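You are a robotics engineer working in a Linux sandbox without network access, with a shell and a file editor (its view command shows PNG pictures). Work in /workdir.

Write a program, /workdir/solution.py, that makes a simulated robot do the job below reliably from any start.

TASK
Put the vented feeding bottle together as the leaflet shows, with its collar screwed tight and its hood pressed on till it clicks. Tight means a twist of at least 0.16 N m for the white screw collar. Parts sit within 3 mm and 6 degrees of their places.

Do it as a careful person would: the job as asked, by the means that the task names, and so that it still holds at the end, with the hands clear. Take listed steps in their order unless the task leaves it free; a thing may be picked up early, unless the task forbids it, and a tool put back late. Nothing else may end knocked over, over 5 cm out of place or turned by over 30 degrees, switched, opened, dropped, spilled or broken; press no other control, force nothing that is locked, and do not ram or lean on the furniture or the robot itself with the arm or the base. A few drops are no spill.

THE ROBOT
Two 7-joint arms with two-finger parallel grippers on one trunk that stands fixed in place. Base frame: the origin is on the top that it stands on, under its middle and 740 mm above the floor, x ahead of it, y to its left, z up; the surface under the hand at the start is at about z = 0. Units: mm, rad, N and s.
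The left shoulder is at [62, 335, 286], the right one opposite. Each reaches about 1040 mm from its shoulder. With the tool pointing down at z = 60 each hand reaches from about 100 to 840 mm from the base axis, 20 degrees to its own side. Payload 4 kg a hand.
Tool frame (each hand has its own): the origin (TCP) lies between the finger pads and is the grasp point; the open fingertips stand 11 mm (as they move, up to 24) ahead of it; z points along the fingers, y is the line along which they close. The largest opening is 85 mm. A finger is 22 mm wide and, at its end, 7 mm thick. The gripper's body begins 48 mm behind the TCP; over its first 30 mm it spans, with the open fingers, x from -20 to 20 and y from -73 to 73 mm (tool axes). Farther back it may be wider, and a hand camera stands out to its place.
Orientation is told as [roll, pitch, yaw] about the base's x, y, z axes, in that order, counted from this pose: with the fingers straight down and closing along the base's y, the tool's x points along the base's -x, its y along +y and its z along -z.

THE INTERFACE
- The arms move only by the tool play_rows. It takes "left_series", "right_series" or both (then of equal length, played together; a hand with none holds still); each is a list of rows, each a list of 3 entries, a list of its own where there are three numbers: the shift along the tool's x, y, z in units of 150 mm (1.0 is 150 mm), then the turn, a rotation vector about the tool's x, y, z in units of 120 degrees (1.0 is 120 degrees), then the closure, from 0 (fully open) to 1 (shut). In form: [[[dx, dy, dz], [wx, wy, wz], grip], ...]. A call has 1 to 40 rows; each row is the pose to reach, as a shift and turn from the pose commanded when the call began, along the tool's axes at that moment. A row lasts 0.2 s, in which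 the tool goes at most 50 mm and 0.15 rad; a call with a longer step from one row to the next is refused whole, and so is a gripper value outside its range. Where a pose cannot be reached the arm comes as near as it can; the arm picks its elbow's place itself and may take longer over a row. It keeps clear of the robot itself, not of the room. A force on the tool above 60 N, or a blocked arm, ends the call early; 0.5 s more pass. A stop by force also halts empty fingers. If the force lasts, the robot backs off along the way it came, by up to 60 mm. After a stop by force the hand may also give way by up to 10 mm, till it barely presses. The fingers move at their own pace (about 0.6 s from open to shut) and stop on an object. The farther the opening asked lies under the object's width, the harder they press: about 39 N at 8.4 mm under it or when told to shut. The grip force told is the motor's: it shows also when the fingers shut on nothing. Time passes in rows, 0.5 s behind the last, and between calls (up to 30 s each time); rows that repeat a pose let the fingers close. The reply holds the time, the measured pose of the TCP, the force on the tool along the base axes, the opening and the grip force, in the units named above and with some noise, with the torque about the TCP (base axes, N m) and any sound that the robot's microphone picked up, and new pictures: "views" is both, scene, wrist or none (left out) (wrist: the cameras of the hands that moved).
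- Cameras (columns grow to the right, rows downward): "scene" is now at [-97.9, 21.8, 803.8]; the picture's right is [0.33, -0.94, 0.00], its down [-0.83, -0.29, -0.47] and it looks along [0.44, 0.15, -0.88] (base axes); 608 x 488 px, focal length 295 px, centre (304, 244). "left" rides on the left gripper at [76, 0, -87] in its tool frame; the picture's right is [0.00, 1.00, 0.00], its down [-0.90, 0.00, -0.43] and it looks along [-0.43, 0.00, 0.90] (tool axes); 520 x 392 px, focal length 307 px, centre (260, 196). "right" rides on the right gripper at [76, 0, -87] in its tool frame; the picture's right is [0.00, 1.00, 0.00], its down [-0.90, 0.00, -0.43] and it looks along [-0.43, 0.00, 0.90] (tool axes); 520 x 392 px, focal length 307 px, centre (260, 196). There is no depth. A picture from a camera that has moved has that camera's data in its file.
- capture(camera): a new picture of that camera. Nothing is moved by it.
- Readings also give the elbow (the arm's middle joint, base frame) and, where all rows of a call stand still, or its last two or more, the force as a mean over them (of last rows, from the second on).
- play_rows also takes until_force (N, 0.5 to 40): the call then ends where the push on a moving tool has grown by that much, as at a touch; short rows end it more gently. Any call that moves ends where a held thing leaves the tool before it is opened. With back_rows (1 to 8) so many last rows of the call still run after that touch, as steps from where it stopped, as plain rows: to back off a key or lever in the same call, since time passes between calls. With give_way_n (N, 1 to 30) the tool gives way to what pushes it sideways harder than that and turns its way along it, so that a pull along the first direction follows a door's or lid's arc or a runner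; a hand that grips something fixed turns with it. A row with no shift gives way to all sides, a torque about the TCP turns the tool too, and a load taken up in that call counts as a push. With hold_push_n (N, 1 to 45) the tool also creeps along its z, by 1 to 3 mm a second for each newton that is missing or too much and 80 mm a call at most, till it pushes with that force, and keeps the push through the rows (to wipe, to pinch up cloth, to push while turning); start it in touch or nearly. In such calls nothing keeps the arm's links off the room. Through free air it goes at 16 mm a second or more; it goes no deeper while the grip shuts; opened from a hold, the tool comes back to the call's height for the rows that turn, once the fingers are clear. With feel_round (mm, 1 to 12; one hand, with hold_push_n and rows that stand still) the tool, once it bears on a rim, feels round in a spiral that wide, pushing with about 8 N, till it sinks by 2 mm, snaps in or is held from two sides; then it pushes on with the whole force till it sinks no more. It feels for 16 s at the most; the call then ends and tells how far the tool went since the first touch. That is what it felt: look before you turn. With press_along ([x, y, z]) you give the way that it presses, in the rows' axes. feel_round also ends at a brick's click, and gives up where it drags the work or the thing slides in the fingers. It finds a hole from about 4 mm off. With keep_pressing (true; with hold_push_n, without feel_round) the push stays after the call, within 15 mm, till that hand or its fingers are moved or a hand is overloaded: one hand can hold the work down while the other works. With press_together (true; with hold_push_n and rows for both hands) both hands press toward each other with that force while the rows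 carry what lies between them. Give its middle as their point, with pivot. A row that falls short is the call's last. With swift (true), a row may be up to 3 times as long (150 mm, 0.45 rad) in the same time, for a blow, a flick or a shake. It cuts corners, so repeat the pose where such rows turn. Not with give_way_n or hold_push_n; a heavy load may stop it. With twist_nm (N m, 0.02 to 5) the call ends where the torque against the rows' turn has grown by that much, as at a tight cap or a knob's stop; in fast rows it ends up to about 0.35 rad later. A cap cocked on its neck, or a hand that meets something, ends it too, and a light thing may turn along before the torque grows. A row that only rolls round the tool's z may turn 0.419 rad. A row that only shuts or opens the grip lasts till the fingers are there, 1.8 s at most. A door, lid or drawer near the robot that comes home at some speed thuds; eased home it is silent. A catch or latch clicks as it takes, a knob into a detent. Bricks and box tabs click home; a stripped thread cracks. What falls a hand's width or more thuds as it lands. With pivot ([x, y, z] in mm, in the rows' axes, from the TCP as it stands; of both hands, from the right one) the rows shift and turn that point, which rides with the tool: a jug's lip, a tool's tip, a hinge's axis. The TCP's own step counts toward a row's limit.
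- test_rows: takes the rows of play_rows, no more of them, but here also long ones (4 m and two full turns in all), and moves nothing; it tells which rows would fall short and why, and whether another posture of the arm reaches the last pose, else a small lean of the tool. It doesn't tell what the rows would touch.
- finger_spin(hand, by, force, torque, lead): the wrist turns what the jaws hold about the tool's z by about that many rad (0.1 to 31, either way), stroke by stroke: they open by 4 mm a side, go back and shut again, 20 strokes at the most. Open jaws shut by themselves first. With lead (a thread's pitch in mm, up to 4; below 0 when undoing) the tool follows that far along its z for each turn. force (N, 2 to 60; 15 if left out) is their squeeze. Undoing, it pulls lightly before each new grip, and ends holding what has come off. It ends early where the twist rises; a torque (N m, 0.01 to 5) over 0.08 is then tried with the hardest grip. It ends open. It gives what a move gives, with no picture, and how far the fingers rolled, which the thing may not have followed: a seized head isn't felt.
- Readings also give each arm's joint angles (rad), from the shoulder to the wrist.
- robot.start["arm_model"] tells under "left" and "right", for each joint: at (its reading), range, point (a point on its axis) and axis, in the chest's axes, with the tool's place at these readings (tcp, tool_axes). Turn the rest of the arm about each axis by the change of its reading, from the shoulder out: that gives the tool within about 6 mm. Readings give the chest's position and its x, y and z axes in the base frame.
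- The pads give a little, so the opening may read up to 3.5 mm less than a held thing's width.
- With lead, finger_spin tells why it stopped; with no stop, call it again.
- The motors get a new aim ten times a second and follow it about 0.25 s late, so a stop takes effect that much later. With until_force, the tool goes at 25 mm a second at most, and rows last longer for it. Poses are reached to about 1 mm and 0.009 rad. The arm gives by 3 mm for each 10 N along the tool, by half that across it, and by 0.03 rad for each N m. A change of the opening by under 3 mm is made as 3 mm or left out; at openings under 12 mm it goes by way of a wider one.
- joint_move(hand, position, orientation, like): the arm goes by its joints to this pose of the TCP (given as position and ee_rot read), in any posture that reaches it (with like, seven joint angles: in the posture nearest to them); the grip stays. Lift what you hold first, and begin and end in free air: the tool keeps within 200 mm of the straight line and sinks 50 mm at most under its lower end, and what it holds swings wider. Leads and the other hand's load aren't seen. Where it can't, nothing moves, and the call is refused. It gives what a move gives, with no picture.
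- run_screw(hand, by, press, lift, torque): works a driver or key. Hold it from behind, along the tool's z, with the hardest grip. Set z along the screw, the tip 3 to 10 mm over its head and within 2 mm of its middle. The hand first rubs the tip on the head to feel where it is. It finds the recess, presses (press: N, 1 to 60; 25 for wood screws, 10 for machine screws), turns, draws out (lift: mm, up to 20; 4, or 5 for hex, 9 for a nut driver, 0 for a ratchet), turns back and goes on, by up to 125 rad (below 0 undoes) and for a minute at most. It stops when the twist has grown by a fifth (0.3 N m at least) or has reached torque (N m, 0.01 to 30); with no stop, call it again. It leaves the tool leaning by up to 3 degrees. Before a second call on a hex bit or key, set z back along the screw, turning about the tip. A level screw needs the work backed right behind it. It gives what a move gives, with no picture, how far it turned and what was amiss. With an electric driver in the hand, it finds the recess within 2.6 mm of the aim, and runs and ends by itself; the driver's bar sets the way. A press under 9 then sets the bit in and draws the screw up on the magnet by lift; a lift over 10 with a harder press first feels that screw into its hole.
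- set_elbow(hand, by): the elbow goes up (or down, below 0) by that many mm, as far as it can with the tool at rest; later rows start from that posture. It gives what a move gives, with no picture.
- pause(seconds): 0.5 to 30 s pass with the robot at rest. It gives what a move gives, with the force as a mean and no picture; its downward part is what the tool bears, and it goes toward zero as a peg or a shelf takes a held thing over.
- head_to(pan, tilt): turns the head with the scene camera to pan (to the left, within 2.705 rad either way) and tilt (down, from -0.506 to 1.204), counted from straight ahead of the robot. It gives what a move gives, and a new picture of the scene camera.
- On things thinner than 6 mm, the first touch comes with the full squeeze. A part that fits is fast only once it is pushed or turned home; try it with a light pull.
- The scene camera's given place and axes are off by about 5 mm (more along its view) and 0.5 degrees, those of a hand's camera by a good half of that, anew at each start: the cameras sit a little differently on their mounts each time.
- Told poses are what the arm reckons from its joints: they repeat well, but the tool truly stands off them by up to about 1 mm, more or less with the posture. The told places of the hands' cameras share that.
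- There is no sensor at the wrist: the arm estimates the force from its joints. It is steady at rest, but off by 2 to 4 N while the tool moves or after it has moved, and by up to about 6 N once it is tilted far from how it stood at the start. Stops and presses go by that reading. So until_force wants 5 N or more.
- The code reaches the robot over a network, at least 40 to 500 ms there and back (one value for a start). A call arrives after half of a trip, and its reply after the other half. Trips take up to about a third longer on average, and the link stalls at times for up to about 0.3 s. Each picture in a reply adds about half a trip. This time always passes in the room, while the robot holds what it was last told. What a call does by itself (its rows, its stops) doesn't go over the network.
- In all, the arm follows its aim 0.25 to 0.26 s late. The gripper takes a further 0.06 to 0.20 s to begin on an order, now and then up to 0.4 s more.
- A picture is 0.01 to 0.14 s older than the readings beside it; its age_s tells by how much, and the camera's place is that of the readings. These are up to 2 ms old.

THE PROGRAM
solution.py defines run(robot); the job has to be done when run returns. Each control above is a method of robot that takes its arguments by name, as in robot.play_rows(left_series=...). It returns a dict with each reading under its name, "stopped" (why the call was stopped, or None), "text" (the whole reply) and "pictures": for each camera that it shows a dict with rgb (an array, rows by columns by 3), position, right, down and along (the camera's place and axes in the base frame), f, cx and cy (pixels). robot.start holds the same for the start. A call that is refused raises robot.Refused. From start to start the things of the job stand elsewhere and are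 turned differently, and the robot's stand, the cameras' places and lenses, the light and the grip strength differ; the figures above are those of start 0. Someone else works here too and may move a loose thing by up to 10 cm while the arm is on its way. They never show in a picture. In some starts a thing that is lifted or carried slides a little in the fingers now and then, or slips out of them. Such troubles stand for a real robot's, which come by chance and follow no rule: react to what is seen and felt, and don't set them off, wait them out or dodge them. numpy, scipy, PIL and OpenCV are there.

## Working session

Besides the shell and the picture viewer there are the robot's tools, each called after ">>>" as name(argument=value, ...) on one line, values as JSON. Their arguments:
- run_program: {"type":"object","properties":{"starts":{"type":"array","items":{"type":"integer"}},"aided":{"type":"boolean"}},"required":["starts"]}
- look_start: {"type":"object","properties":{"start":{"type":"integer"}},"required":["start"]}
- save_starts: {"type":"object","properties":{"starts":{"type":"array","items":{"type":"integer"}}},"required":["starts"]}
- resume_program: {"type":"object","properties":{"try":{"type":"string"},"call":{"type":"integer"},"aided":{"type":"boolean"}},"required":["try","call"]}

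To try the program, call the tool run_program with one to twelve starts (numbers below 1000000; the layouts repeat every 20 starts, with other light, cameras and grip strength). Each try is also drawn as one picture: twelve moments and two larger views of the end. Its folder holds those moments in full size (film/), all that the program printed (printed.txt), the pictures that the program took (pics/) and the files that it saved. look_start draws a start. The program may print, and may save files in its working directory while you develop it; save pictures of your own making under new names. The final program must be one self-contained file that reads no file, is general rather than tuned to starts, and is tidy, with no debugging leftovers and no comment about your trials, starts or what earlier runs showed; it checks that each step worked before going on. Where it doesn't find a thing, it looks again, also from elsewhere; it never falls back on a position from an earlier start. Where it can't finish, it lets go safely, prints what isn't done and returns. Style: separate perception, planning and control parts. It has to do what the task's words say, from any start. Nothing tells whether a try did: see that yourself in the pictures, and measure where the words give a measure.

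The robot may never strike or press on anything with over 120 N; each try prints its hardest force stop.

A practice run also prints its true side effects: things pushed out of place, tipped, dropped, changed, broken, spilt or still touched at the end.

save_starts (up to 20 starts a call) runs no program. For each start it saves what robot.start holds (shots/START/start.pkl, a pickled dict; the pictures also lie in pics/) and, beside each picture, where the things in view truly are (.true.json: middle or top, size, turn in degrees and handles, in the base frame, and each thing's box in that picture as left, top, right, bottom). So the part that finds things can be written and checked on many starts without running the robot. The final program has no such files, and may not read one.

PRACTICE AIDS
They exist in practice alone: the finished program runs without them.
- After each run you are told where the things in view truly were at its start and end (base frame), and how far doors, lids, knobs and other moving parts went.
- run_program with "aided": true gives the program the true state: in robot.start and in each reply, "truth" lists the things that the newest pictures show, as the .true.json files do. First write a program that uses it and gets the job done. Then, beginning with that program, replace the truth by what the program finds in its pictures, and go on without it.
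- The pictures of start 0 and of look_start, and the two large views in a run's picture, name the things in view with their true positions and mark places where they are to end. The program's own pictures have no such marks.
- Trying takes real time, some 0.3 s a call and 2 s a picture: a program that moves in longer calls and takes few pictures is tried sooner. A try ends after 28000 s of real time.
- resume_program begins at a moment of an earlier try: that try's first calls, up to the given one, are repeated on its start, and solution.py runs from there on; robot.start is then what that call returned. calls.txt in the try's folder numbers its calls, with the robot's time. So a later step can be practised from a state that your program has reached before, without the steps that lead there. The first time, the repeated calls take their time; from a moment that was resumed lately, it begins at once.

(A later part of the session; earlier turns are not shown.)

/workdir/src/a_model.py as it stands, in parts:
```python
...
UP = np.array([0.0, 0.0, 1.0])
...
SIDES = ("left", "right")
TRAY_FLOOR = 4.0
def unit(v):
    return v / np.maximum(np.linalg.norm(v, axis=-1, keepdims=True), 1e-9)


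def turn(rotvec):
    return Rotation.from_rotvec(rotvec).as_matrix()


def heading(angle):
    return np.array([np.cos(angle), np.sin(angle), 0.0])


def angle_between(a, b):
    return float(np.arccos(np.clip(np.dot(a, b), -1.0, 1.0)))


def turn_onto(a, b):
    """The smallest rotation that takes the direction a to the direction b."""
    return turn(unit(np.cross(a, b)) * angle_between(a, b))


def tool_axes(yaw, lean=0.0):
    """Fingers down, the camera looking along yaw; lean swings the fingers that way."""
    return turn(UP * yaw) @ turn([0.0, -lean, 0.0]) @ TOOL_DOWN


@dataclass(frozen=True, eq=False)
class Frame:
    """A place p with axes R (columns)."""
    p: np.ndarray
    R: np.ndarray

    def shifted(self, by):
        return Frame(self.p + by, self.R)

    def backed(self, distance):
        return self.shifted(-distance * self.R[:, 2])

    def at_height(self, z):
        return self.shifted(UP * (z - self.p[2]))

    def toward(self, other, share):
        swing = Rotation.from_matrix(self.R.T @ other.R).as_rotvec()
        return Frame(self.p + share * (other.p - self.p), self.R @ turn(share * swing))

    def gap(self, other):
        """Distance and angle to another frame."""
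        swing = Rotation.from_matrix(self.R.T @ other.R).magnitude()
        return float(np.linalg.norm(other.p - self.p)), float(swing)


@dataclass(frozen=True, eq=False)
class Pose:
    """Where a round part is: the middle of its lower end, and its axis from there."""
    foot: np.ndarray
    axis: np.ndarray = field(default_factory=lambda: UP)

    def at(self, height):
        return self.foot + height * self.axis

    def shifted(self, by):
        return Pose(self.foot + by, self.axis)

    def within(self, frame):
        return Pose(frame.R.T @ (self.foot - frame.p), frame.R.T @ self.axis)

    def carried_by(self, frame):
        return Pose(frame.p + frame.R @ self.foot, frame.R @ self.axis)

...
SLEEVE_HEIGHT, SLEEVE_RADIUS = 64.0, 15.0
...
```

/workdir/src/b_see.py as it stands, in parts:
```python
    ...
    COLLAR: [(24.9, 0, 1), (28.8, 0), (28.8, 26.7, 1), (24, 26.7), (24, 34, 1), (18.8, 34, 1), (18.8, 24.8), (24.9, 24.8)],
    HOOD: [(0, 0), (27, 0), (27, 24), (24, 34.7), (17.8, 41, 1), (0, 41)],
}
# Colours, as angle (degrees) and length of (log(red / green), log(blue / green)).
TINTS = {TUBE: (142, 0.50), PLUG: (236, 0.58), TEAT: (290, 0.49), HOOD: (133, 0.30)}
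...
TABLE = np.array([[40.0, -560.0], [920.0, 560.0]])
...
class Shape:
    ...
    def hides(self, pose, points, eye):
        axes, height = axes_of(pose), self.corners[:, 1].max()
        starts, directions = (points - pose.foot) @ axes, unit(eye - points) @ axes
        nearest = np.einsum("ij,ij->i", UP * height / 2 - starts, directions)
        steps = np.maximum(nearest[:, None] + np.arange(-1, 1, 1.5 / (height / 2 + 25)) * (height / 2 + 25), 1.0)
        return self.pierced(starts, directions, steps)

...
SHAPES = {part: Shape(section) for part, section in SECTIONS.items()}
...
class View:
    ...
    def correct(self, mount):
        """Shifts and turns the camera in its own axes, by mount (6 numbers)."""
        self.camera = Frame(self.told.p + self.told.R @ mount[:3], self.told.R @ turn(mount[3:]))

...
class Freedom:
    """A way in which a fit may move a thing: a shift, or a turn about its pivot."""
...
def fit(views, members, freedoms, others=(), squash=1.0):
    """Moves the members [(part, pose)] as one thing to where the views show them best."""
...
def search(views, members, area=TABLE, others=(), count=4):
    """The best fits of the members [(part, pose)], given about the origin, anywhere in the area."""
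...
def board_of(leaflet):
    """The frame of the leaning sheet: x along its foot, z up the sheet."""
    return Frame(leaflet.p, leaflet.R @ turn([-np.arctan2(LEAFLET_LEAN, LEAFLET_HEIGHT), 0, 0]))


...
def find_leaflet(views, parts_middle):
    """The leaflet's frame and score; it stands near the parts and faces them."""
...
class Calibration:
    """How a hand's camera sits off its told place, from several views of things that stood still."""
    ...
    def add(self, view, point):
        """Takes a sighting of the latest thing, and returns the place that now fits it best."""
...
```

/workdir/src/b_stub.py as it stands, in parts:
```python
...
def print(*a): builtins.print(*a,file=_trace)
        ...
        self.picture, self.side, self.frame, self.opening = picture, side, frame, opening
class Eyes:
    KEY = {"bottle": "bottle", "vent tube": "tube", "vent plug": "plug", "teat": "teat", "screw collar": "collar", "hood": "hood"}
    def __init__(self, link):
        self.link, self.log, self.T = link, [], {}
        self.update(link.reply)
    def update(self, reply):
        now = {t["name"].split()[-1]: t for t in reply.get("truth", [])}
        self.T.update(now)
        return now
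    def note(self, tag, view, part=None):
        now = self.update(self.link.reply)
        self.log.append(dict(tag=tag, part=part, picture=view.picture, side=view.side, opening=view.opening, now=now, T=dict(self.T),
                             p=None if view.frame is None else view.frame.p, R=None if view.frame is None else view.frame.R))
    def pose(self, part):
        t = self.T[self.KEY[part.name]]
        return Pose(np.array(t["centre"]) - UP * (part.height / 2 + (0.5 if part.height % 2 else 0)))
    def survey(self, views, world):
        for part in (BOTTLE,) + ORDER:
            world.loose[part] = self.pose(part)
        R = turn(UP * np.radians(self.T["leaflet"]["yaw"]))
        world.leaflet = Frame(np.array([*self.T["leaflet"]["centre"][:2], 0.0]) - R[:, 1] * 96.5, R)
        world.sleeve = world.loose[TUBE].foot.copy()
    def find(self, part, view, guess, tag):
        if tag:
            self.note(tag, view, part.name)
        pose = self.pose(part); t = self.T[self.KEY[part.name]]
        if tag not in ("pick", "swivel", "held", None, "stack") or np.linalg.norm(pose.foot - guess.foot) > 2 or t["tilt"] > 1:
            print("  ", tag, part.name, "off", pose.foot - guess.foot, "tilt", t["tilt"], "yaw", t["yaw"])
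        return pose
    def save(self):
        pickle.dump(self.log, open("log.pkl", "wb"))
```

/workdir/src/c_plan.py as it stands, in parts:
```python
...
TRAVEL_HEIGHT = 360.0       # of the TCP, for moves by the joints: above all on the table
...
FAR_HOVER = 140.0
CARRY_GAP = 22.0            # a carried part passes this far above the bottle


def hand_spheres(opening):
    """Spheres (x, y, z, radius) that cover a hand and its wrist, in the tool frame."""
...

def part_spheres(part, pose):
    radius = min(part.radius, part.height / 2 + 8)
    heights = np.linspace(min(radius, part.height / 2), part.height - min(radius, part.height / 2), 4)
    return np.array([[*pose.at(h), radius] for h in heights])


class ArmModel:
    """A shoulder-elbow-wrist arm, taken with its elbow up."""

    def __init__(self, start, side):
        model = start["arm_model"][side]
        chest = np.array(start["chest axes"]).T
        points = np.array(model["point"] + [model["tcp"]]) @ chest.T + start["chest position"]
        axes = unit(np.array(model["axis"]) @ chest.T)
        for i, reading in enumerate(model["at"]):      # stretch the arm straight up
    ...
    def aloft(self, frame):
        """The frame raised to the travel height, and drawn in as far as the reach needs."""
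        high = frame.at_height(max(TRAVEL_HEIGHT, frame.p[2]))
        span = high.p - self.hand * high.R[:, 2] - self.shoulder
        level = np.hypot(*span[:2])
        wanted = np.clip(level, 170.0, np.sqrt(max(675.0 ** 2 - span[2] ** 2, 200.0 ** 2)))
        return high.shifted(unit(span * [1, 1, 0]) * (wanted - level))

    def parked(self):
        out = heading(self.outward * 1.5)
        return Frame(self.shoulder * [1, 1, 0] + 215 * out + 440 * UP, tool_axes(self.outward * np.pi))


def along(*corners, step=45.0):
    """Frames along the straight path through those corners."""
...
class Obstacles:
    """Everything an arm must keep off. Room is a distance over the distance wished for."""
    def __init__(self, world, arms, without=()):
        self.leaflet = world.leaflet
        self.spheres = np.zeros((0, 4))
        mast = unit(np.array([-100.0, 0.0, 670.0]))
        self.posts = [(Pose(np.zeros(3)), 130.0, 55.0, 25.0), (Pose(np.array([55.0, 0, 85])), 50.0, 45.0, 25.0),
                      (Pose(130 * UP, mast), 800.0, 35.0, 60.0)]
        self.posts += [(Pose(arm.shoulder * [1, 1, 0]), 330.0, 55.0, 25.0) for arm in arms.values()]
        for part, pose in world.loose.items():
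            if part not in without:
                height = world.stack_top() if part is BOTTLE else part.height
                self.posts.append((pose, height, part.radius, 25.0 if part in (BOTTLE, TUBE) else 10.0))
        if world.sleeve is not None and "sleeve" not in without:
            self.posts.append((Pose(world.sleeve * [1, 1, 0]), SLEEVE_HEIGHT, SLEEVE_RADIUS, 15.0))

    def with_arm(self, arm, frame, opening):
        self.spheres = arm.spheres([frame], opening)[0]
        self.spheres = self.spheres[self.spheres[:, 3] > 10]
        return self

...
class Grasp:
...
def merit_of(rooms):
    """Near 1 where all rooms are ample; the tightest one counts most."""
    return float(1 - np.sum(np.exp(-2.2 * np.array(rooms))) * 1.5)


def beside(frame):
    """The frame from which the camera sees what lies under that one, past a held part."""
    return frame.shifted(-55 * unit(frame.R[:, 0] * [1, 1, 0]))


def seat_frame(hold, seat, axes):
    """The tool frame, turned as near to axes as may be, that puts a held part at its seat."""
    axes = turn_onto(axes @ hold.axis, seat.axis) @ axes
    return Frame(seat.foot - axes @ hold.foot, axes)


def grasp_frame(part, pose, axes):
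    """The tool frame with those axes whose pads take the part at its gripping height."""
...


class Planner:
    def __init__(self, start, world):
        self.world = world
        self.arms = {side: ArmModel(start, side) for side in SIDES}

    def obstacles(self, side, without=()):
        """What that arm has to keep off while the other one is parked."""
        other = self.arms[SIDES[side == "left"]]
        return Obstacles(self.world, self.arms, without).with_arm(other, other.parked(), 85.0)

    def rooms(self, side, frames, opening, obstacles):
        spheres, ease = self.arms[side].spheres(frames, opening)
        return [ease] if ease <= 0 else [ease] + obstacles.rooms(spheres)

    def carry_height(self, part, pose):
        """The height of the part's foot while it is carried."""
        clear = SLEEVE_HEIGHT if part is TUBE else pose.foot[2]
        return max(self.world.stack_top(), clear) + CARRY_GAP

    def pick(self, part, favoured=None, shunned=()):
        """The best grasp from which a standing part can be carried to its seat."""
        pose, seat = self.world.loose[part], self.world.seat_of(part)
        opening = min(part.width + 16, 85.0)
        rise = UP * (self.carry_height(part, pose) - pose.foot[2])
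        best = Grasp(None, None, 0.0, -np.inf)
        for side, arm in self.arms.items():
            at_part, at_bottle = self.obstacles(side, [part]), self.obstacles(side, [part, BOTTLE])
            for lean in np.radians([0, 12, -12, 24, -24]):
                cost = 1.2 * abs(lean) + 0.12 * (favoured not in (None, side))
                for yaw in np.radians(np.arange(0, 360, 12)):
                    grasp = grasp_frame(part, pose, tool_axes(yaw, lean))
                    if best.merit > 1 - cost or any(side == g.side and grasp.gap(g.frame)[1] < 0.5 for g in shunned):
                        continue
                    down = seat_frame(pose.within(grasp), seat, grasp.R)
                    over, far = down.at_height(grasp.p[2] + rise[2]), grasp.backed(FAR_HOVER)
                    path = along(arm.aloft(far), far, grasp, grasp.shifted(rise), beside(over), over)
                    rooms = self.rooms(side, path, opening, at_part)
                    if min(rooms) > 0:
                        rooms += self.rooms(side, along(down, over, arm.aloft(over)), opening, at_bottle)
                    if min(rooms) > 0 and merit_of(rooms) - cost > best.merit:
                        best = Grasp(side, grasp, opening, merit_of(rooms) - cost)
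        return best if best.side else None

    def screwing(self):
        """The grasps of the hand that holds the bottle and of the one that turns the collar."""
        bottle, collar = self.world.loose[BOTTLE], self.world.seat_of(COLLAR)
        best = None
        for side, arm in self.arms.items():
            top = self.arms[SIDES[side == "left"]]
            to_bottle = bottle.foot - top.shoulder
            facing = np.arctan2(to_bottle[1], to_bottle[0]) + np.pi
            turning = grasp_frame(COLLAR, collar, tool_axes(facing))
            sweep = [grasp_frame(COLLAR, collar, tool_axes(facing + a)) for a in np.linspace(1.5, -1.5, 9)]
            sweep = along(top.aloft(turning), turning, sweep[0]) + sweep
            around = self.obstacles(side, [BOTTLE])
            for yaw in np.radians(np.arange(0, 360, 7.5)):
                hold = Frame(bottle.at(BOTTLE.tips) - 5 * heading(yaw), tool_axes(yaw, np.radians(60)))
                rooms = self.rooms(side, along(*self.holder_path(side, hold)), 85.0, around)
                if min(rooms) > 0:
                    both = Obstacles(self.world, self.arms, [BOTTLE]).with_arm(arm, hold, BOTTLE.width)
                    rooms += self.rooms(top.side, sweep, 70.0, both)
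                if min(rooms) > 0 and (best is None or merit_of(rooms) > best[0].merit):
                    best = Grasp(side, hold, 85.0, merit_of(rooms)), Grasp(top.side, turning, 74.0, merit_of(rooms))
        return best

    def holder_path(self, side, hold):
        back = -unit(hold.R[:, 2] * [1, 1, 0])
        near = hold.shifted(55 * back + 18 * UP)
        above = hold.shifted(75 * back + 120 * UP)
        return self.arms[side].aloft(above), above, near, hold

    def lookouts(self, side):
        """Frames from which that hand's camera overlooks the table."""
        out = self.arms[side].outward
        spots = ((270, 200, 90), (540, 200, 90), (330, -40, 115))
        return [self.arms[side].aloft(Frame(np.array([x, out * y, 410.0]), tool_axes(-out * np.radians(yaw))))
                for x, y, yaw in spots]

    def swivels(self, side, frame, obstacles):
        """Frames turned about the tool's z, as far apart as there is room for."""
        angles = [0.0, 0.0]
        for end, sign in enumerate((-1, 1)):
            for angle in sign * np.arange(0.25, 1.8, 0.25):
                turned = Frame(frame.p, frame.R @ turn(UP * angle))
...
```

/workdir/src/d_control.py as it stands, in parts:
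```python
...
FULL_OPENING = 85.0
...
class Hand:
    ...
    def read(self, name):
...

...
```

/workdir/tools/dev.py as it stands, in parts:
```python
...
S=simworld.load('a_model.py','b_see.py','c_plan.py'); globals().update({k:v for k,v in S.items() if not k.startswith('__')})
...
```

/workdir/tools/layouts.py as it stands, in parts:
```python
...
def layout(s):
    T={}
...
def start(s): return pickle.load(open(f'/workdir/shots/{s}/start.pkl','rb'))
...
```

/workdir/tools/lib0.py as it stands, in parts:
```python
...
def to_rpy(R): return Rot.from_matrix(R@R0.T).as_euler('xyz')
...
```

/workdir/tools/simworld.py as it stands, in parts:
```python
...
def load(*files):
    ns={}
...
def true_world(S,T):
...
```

```bash
cd /workdir; python3 - <<'E'
p='src/a_model.py'; s=open(p).read()
old=s[s.index("@dataclass(frozen=True, eq=False)\nclass Part:"):]
new='''@dataclass(frozen=True, eq=False)
class Part:
    name: str
    height: float
    radius: float
    seat: float = 0.0      # height of its foot in the finished bottle
    tips: float = 0.0      # height above its foot that the fingertips go down to
    width: float = 0.0     # its width where it is gripped
    squeeze: float = 0.0   # the opening asked for to grip it
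    push: float = 0.0      # the most force that seating it may take
    leeway: float = 3.0    # how far above its seat it may come to rest


BOTTLE = Part("bottle", 125.0, 29.0, tips=60.0, width=58.0)
TUBE = Part("vent tube", 121.0, 23.0, seat=12.0, tips=111.0, width=46.0, squeeze=39.0, push=24.0)
PLUG = Part("vent plug", 18.0, 23.0, seat=127.0, tips=10.0, width=24.0, squeeze=16.0, push=36.0, leeway=4.0)
TEAT = Part("teat", 41.0, 23.0, seat=135.5, tips=5.0, width=37.0, squeeze=27.0)
COLLAR = Part("screw collar", 34.0, 29.0, seat=114.0, tips=11.0, width=58.0, squeeze=48.0, push=14.0)
HOOD = Part("hood", 41.0, 27.5, seat=142.5, tips=11.0, width=55.0, squeeze=47.0, push=14.0)
STAND = Part("stand of the vent tube", 64.0, 15.0)
ORDER = (TUBE, PLUG, TEAT, COLLAR, HOOD)

THREAD_PITCH = 3.0
THREAD_TRAVEL = 6.0         # the loose collar rests this far above its seat
TEAT_RIDE = 9.5             # a pinched teat rides this high, on the boss of the plug
LEAFLET_WIDTH, LEAFLET_HEIGHT, LEAFLET_DEPTH, LEAFLET_LEAN = 420.0, 265.0, 193.0, 134.0


@dataclass
class Load:
    """A part in a hand."""
    part: Part
    origin: Pose            # where it was taken from
    pose: Pose              # in the tool frame
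    seen: Pose = None       # as the hand's camera made it out at that pose


@dataclass
class World:
    """What the robot believes."""
    places: dict = field(default_factory=dict)    # Part -> Pose of what is neither held nor fitted
    fitted: list = field(default_factory=list)    # the parts on the bottle, in their order
    leaflet: Frame = None                         # the middle of its front foot; y points back
    tight: bool = False
    clicked: bool = False

    def seat_of(self, part):
        raised = THREAD_TRAVEL if part is COLLAR and not self.tight else 0.0
        return self.places[BOTTLE].shifted(UP * (part.seat + raised))

    def stack_top(self):
        return max(self.seat_of(part).foot[2] + part.height for part in [BOTTLE] + self.fitted)

    def members(self, thing):
        """The parts [(part, pose)] to know a thing by: for the bottle, the two on top."""
        if thing is not BOTTLE:
            return [(thing, self.places[thing])]
        return [(part, self.seat_of(part)) for part in ([BOTTLE] + self.fitted)[:-3:-1]]

    def others(self, thing):
        """The parts [(part, pose)] that may hide a thing."""
        others = [(part, pose) for part, pose in self.places.items() if part not in (thing, BOTTLE)]
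        if thing is not BOTTLE and not (thing in self.places and self.on_bottle(thing)):
            others += [(part, self.seat_of(part)) for part in self.fitted]
        return others

    def overlap(self, part, pose, other):
        apart = (pose.at(part.height / 2) - self.places[other].at(other.height / 2))[:2]
        return np.hypot(*apart) < 0.7 * (part.radius + other.radius)

    def on_bottle(self, part):
        return BOTTLE in self.places and self.overlap(part, self.places[part], BOTTLE)

    def has_room(self, part, pose):
        """Whether the part can be there without standing in another one."""
        return not any(self.overlap(part, pose, other) for other in self.places if other not in (part, STAND))

    def left_to_do(self):
        steps = [f"the {part.name} is not fitted" for part in ORDER if part not in self.fitted]
        return steps + ["the collar is not tight"] * (not self.tight) + ["the hood has not clicked"] * (not self.clicked)
'''
s=s.replace(old,new); open(p,'w').write(s)

p='src/b_see.py'; s=open(p).read()
s=s.replace("    HOOD: [(0, 0), (27, 0), (27, 24), (24, 34.7), (17.8, 41, 1), (0, 41)],\n","    HOOD: [(0, 0), (27, 0), (27, 24), (24, 34.7), (17.8, 41, 1), (0, 41)],\n    STAND: [(0, 0), (9, 0), (9, 64), (0, 64)],\n")
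s+='''

class Eyes:
    """Keeps the world up to date with what the views show."""
    LEAST_SCORE = {BOTTLE: 0.42, TUBE: 0.38, PLUG: 0.38, TEAT: 0.42, COLLAR: 0.33, HOOD: 0.33}

    def __init__(self, world):
        self.world = world
        self.cameras = {side: Calibration() for side in SIDES}

    def prepare(self, *views):
        for view in views:
            view.correct(self.cameras[view.side].mount)
            view.board = self.world.leaflet and board_of(self.world.leaflet)

    def plain(self, part, found):
        return found.score >= self.LEAST_SCORE[part] and found.sights >= 0.35

    def outstanding(self, thing, fits):
        """The best of the fits that have room, if it is clearly better than those elsewhere."""
        fits = [found for found in fits if self.world.has_room(thing, found.pose)]
        rivals = [found.weight for found in fits if np.linalg.norm(found.pose.foot - fits[0].pose.foot) > 30]
        return fits[0] if fits and fits[0].weight > 1.2 * max(rivals, default=0.2) else None

    def survey(self, views):
        """Adds to the world what it lacks, and returns the names of what is still missing."""
        world = self.world
        self.prepare(*views)
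        finds = [(part, found) for part in ORDER if part not in world.places
                 for found in search(views, [(part, Pose(TRAY_FLOOR * UP))])]
        for part, found in sorted(finds, key=lambda find: -find[1].weight):
            if part not in world.places and found.weight > 0.3 and world.has_room(part, found.pose):
                world.places[part] = found.pose
        feet = np.array([world.places[part].foot for part in ORDER if part in world.places])
        if len(feet) == len(ORDER):
            world.places[STAND] = world.places[TUBE]
            score, leaflet = find_leaflet(views, feet.mean(axis=0))
            world.leaflet = leaflet if score > 0.12 else None
            self.prepare(*views)
            for area in ((feet.min(axis=0)[:2] - 100, feet.max(axis=0)[:2] + 100), TABLE):
                if BOTTLE not in world.places:
                    fits = search(views, [(BOTTLE, Pose(np.zeros(3)))], area, world.others(BOTTLE), count=6)
                    found = self.outstanding(BOTTLE, fits)
                    if found:
                        world.places[BOTTLE] = found.pose
        return [part.name for part in (BOTTLE,) + ORDER if part not in world.places] + ["leaflet"] * (not world.leaflet)

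    def locate(self, thing, views, reach, held=()):
        """Looks for a standing thing within reach of where it was. Tells whether it was found."""
        world = self.world
        self.prepare(*views)
        was = world.places[thing].foot * [1, 1, 0]
        members = [(part, pose.shifted(-was)) for part, pose in world.members(thing)]
        area = np.clip([was[:2] - reach, was[:2] + reach], TABLE[0] - reach, TABLE[1] + reach)
        found = self.outstanding(thing, search(views, members, area, world.others(thing) + list(held)))
        if found is None or not self.plain(members[0][0], found):
            return False
        world.places[thing] = world.places[thing].shifted(found.pose.foot - members[0][1].foot - was)
        return True

    def begin(self, thing, side):
        """Starts a series of measurements of a thing that stands still."""
        part, pose = self.world.members(thing)[0]
        self.cameras[side].begin(pose.at(part.tips)[2], 0.5 if pose.foot[2] == TRAY_FLOOR else 1.5)

    def measure(self, thing, view):
        """Refines the thing's place, and the camera's with it. Tells whether the thing is still there."""
        world = self.world
        self.prepare(view)
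        members = world.members(thing)
        part, pose = members[0]
        ray = unit(pose.at(part.tips) - view.camera.p)
        across = unit(np.cross(ray, view.camera.R[:, 0]))
        freedoms = [Freedom(across, 6.0, 12.0), Freedom(np.cross(ray, across), 6.0, 12.0), Freedom(ray, 5.0)]
        found = fit([view], members, freedoms, world.others(thing))
        if not self.plain(part, found):
            return False
        shift = self.cameras[view.side].add(view, found.pose.at(part.tips)) - pose.at(part.tips)
        world.places[thing] = world.places[thing].shifted(shift * [1, 1, thing is not BOTTLE])
        return True

    def fit_held(self, part, view, pose):
        """A held part's pose in the tool frame, or None where it doesn't show."""
        self.prepare(view)
        x, y, z = view.frame.R.T
        freedoms = [Freedom(x, 4.0, 9.0), Freedom(z, 4.0, 9.0), Freedom(y, 1.0), Freedom(y, 0.07, 0.15, turns=True)]
        squash = min(view.opening / part.width, 1.0) if part is TEAT else 1.0
        found = fit([view], [(part, pose.carried_by(view.frame))], freedoms, squash=squash)
        return found.pose.within(view.frame) if found.score > 0.75 * self.LEAST_SCORE[part] else None

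    def take_up(self, part, view):
        """The load of a hand that has just shut on a standing part."""
        origin = self.world.places[part]
        pose = origin.within(view.frame)
        seen = self.fit_held(part, view, pose.shifted([0, -pose.at(part.tips)[1], 0]))
        return seen and Load(part, origin, pose.shifted((seen.at(part.tips) - pose.at(part.tips)) * [0, 1, 0]), seen)

    def follow(self, load, view):
        """Notes how the load has slid in the fingers. Tells whether it is still seen there."""
        part = load.part
        seen = self.fit_held(part, view, load.seen)
        if seen is None:
            return False
        slide, swing = seen.at(part.tips) - load.seen.at(part.tips), turn_onto(load.seen.axis, seen.axis)
        turned = angle_between(load.seen.axis, seen.axis) > np.radians(2.5)
        if turned or np.linalg.norm(slide) > 1.3:
            axis = swing @ load.pose.axis if turned else load.pose.axis
            load.pose, load.seen = Pose(load.pose.at(part.tips) + slide - part.tips * axis, axis), seen
        return True

    def inspect(self, part, views):
        """The pose of a part that should be on the bottle, or None where it isn't seen there."""
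        self.prepare(*views)
        x, y, _ = np.eye(3)
        freedoms = [Freedom(x, 3.0, 9.0), Freedom(y, 3.0, 9.0), Freedom(UP, 3.0, 9.0),
                    Freedom(x, 0.03, turns=True), Freedom(y, 0.03, turns=True)]
        found = fit(views, [(part, self.world.seat_of(part))], freedoms)
        return found.pose if self.plain(part, found) else None
'''
open(p,'w').write(s)

p='src/c_plan.py'; s=open(p).read()
s=s.replace("world.loose","world.places")
s=s.replace(s[s.index("def part_spheres"):s.index("class ArmModel")],"")
s=s.replace('''        if world.sleeve is not None and "sleeve" not in without:
            self.posts.append((Pose(world.sleeve * [1, 1, 0]), SLEEVE_HEIGHT, SLEEVE_RADIUS, 15.0))
''','')
s=s.replace("25.0 if part in (BOTTLE, TUBE) else 10.0))","25.0 if part in (BOTTLE, TUBE) else 12.0))")
s=s.replace("CARRY_GAP = 22.0            # a carried part passes this far above the bottle\n","CARRY_GAP = 22.0            # a carried part passes this far above the bottle\nFULL_OPENING = 85.0\nHAND_CAMERA = np.array([76.0, 0.0, -87.0])\n")
old=s[s.index("class Planner:"):s.index("    def screwing(self):")]
new='''class Planner:
    def __init__(self, start, world):
        self.world = world
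        self.arms = {side: ArmModel(start, side) for side in SIDES}

    def obstacles(self, side, without=(), holder=None):
        """What that arm has to keep off while the other one is parked, or is at the holder's grasp."""
        other = self.arms[SIDES[side == "left"]]
        frame, opening = (holder.frame, BOTTLE.width) if holder else (other.parked(), FULL_OPENING)
        return Obstacles(self.world, self.arms, without).with_arm(other, frame, opening)

    def rooms(self, side, frames, opening, obstacles):
        spheres, ease = self.arms[side].spheres(frames, opening)
        return [ease] if ease <= 0 else [ease] + obstacles.rooms(spheres)

    def carrying(self, part, hold, frame):
        """The frame at the height where the held part clears the bottle."""
        return frame.shifted(UP * (self.world.stack_top() + CARRY_GAP - hold.carried_by(frame).foot[2]))

    def carry_rooms(self, side, part, hold, start, down, obstacles):
        """The rooms on the way of a held part from start to its seat, and of the hand from there on."""
        arm, opening = self.arms[side], part.width + 16
        over = self.carrying(part, hold, down)
        rooms = self.rooms(side, along(start, self.carrying(part, hold, start), beside(over), over), opening, obstacles[0])
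        return rooms + self.rooms(side, along(down, over, arm.aloft(over)), opening, obstacles[1])

    def in_sight(self, part, frame):
        """Whether the hand's camera has a free view of the part from there."""
        eye, aim = frame.p + frame.R @ HAND_CAMERA, self.world.places[part].at(part.tips)
        return not any(SHAPES[other].hides(pose, aim + 10 * np.eye(3), eye).any() for other, pose in self.world.others(part))

    def pick(self, part, favoured=None, shunned=()):
        """The best grasp from which a standing part can be carried to its seat."""
        pose, seat = self.world.places[part], self.world.seat_of(part)
        opening = part.width + 16
        best = Grasp(None, None, 0.0, -np.inf)
        for side, arm in self.arms.items():
            obstacles = [self.obstacles(side, [part, BOTTLE] if self.world.on_bottle(part) else [part]),
                         self.obstacles(side, [part, BOTTLE])]
            for lean in np.radians([0, 12, -12, 24, -24]):
                for yaw in np.radians(np.arange(0, 360, 12)):
                    grasp = grasp_frame(part, pose, tool_axes(yaw, lean))
                    cost = 1.2 * abs(lean) + 0.12 * (favoured not in (None, side))
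                    cost += 0.3 * sum(side == g.side and grasp.gap(g.frame)[1] < 0.4 for g in shunned)
                    if best.merit > 1 - cost:
                        continue
                    hold, far = pose.within(grasp), grasp.backed(FAR_HOVER)
                    rooms = self.rooms(side, along(arm.aloft(far), far, grasp), opening, obstacles[0])
                    if min(rooms) > 0:
                        more = self.carry_rooms(side, part, hold, grasp, seat_frame(hold, seat, grasp.R), obstacles)
                        merit = merit_of(rooms + more) - cost - 0.5 * (not self.in_sight(part, grasp))
                        if min(more) > 0 and merit > best.merit:
                            best = Grasp(side, grasp, opening, merit)
        return best if best.side else None

    def setting(self, side, load, start):
        """The frame at which a hand that is now at start best sets its load on the bottle."""
        part, best = load.part, (-np.inf, None)
        obstacles = [self.obstacles(side, [BOTTLE])] * 2
        for swing in np.radians([0, 20, -20, 40, -40, 60, -60, 90, -90]):
            down = seat_frame(load.pose, self.world.seat_of(part), turn(UP * swing) @ start.R)
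            rooms = self.carry_rooms(side, part, load.pose, start, down, obstacles)
            if min(rooms) > 0:
                best = max(best, (merit_of(rooms) - 0.5 * abs(swing), down), key=lambda option: option[0])
        return best[1]

'''
s=s.replace(old,new)
old=s[s.index("    def screwing(self):"):]
new='''    def screwing(self):
        """The grasps of the hand that holds the bottle and of the one that turns the collar."""
        bottle, collar = self.world.places[BOTTLE], self.world.seat_of(COLLAR)
        best = None
        for side in SIDES:
            top = self.arms[SIDES[side == "left"]]
            to_bottle = bottle.foot - top.shoulder
            facing = np.arctan2(to_bottle[1], to_bottle[0]) + np.pi
            turning = grasp_frame(COLLAR, collar, tool_axes(facing))
            sweep = [grasp_frame(COLLAR, collar, tool_axes(facing + a)) for a in np.linspace(1.5, -1.5, 9)]
            sweep = along(top.aloft(turning), turning, sweep[0]) + sweep
            around = self.obstacles(side, [BOTTLE])
            for yaw in np.radians(np.arange(0, 360, 7.5)):
                frame = Frame(bottle.at(BOTTLE.tips) - 5 * heading(yaw), tool_axes(yaw, np.radians(60)))
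                holder = Grasp(side, frame, FULL_OPENING, 0.0)
                rooms = self.rooms(side, along(*self.holder_path(holder)), FULL_OPENING, around)
                if min(rooms) > 0:
                    rooms += self.rooms(top.side, sweep, 70.0, self.obstacles(top.side, [BOTTLE], holder))
                if min(rooms) > 0 and (best is None or merit_of(rooms) > best[1].merit):
                    best = holder, Grasp(top.side, turning, COLLAR.width + 16, merit_of(rooms))
        return best

    def holder_path(self, holder):
        back = -unit(holder.frame.R[:, 2] * [1, 1, 0])
        near = holder.frame.shifted(55 * back + 18 * UP)
        above = holder.frame.shifted(75 * back + 120 * UP)
        return self.arms[holder.side].aloft(above), above, near, holder.frame

    def lookouts(self, side, further=False):
        """Frames from which that hand's camera overlooks the table."""
        out = self.arms[side].outward
        spots = ((270, 200, 90), (540, 200, 90), (330, -40, 115))
        if further:
            spots = ((420, 330, 110), (520, 40, 40), (330, 90, 180), (250, 0, 20))
        return [self.arms[side].aloft(Frame(np.array([x, out * y, 410.0]), tool_axes(-out * np.radians(yaw))))
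                for x, y, yaw in spots]

    def viewpoints(self, side, target):
        """Up to three frames from which that hand's camera sees the target, each from another side."""
        arm, frames = self.arms[side], []
        to_target = target - arm.shoulder
        for yaw in np.arctan2(to_target[1], to_target[0]) + np.array([1.2, np.pi, -1.2, 0.0]):
            frame = Frame(target - 90 * heading(yaw), tool_axes(yaw)).at_height(TRAVEL_HEIGHT)
            if arm.aloft(frame).gap(frame)[0] < 120 and arm.spheres([arm.aloft(frame)], FULL_OPENING)[1] > 0.2:
                frames.append(arm.aloft(frame))
        return frames[:3]

    def swivels(self, side, frame, holder=None):
        """Frames turned about the tool's z, as far apart as there is room for."""
        obstacles, angles = self.obstacles(side, holder=holder), [0.0, 0.0]
        for end, sign in enumerate((-1, 1)):
            for angle in sign * np.arange(0.25, 1.8, 0.25):
                turned = Frame(frame.p, frame.R @ turn(UP * angle))
                if min(self.rooms(side, along(frame, turned), FULL_OPENING, obstacles)) < 0.45:
                    break
                angles[end] = angle
        low = max(angles[0], min(-1.0, angles[1] - 2.0))
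        return [Frame(frame.p, frame.R @ turn(UP * a)) for a in (low, min(angles[1], low + 2.0)) if a]
'''
s=s.replace(old,new); open(p,'w').write(s)

p='tools/simworld.py'; s=open(p).read()
s=s.replace("W.loose","W.places").replace("W.sleeve=W.places[S['TUBE']].foot.copy()","W.places[S['STAND']]=W.places[S['TUBE']]"); open(p,'w').write(s)
E
cat > tmp/p1.py <<'E'
import sys,time; sys.path.insert(0,'tools')
from dev import *
from lib0 import to_rpy
def job(s):
    W=simworld.true_world(S,layout(s)); P=Planner(start(s),W); out=[]; t=time.time(); fav=None
    vp=[len(P.viewpoints(sd,W.places[k].foot)) for k in (TUBE,BOTTLE,HOOD) for sd in SIDES]
    for part in ORDER:
        g=P.pick(part,fav); pose=W.places.pop(part)
        if g is None: out.append('NONE')
        else:
            d=P.setting(g.side,Load(part,pose,pose.within(g.frame)),g.frame)
            r=np.degrees(to_rpy(g.frame.R)); out.append('%s %4d/%3d %.2f %d'%(g.side[0],r[2],-r[1],g.merit,np.degrees(d.gap(g.frame)[1])+.1)); fav=g.side
        W.fitted.append(part)
        if part is COLLAR:
            g=P.screwing(); out.append('NONE' if g is None else '[hold %s %4d %.2f]'%(g[0].side[0],np.degrees(to_rpy(g[0].frame.R))[2],g[1].merit))
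    return '%2d '%s+' | '.join(out)+' %.1fs'%(time.time()-t)+str(vp)
from multiprocessing import Pool
for o in Pool(2).imap(job,range(20)): print(o)
P=Planner(start(0),World())
print([[round(P.arms[sd].spheres([f],85)[1],2) for f in P.lookouts(sd)+P.lookouts(sd,True)] for sd in SIDES])
E
export OMP_NUM_THREADS=1 OPENBLAS_NUM_THREADS=1; python3 tmp/p1.py
```

```text
 0 r  -95/-12 0.44 0 | r -131/  0 0.65 0 | r -120/  0 0.59 0 | r -131/  0 0.60 0 | [hold r  119 0.52] | l -156/  0 0.50 0 3.8s[3, 2, 3, 3, 3, 3]
 1 r -131/  0 0.94 0 | r  -72/  0 0.74 0 | r  -36/  0 0.29 0 | r -108/  0 0.27 0 | [hold l -127 0.63] | r -131/  0 0.70 0 3.8s[2, 3, 3, 3, 3, 3]
 2 r -156/  0 0.81 0 | r  -59/  0 0.64 0 | l  119/  0 0.39 0 | l   59/  0 0.55 0 | [hold l -127 0.42] | l  168/  0 0.43 0 2.9s[3, 3, 3, 3, 2, 3]
 3 r -144/  0 0.84 0 | r -131/  0 0.63 0 | l  119/  0 0.47 0 | l   72/  0 0.66 0 | [hold r  127 0.43] | l -167/ 12 0.45 0 3.0s[3, 3, 3, 3, 3, 3]
 4 r  -84/-12 0.41 0 | r  -95/  0 0.67 0 | r  144/  0 0.34 0 | r -131/  0 0.62 0 | [hold l -127 0.48] | l -156/  0 0.54 0 3.3s[3, 2, 3, 3, 3, 3]
 5 r  -48/-24 0.05 0 | r  156/ 24 0.05 0 | r  168/ 11 0.08 0 | r  -59/  0 0.05 0 | [hold l -142 0.20] | r -156/ 12 0.06 0 3.6s[3, 2, 3, 3, 3, 3]
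 6 r  -72/-12 0.50 0 | r -120/  0 0.52 0 | l  119/ 11 0.29 0 | l   59/  0 0.70 0 | [hold r  119 0.55] | l -167/  0 0.72 0 2.6s[3, 2, 3, 3, 3, 3]
 7 l  119/  0 0.93 0 | l  144/  0 0.72 0 | l  180/  0 0.63 0 | r  168/  0 0.68 0 | [hold r   97 0.68] | r -131/  0 0.74 0 2.0s[3, 3, 3, 3, 0, 2]
 8 r -144/  0 0.70 0 | r -131/  0 0.69 0 | l  132/  0 0.38 0 | l   48/  0 0.74 0 | [hold r  119 0.51] | l  180/  0 0.60 0 3.0s[3, 2, 3, 3, 3, 3]
 9 r  -84/-12 0.57 0 | r -120/  0 0.51 0 | r  144/  0 0.32 0 | r -108/  0 0.55 0 | [hold l -120 0.28] | l   59/  0 0.59 0 3.3s[3, 2, 3, 3, 3, 3]
10 r -144/  0 0.73 0 | r  -59/  0 0.75 0 | l  132/  0 0.36 0 | l   48/  0 0.49 0 | [hold l -120 0.50] | l  144/  0 0.67 0 3.1s[3, 3, 3, 3, 2, 3]
11 r -131/  0 0.78 0 | r -144/  0 0.72 0 | l  144/  0 0.37 0 | l   48/  0 0.57 0 | [hold r  119 0.41] | l  144/  0 0.68 0 3.0s[3, 2, 3, 3, 3, 3]
12 r  -59/-12 0.61 0 | r -144/  0 0.70 0 | l  119/ 11 0.13 0 | l   84/  0 0.67 0 | [hold r  119 0.50] | l -167/ 12 0.50 0 2.9s[3, 2, 3, 3, 3, 3]
13 r -144/  0 0.84 0 | r  -84/  0 0.70 0 | l   72/  0 0.46 0 | l   59/  0 0.73 0 | [hold r  135 0.51] | l -167/ 12 0.50 0 2.8s[3, 3, 3, 3, 3, 3]
14 r  -48/  0 0.62 0 | r -120/  0 0.57 0 | l  132/  0 0.39 0 | l   59/  0 0.72 0 | [hold r  127 0.53] | l  180/  0 0.66 0 3.1s[3, 2, 3, 3, 3, 3]
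15 r -131/  0 0.92 0 | r  144/  0 0.66 0 | r -144/  0 0.04 0 | r  168/-12 0.36 0 | [hold r   97 0.66] | r  168/-24 0.28 0 2.5s[3, 3, 2, 3, 0, 0]
16 r  168/ 11 0.57 0 | r -108/  0 0.58 0 | l   84/  0 0.53 0 | l   59/  0 0.77 0 | [hold l -135 0.59] | l  180/  0 0.59 0 2.5s[3, 3, 3, 3, 3, 3]
17 r -144/  0 0.93 0 | r  144/  0 0.74 0 | r -144/  0 0.72 0 | r  180/-12 0.31 0 | [hold r   90 0.68] | r  180/-23 0.24 0 2.2s[3, 3, 2, 3, 0, 0]
18 l  156/  0 0.89 0 | l  156/  0 0.78 0 | r -167/  0 0.61 0 | r  168/  0 0.88 0 | [hold r   97 0.68] | r  -95/  0 0.70 0 2.1s[3, 3, 3, 3, 0, 2]
19 l  180/ 11 0.50 0 | r -131/  0 0.57 0 | r  -48/  0 0.60 0 | r -131/  0 0.66 0 | [hold r  112 0.53] | l -167/  0 0.63 0 2.9s[3, 0, 3, 3, 3, 3]
[[1.03, 1.35, 1.09, 2.04, 0.05, 2.11, 0.68], [1.03, 1.35, 1.09, 2.04, 0.05, 2.11, 0.68]]
```

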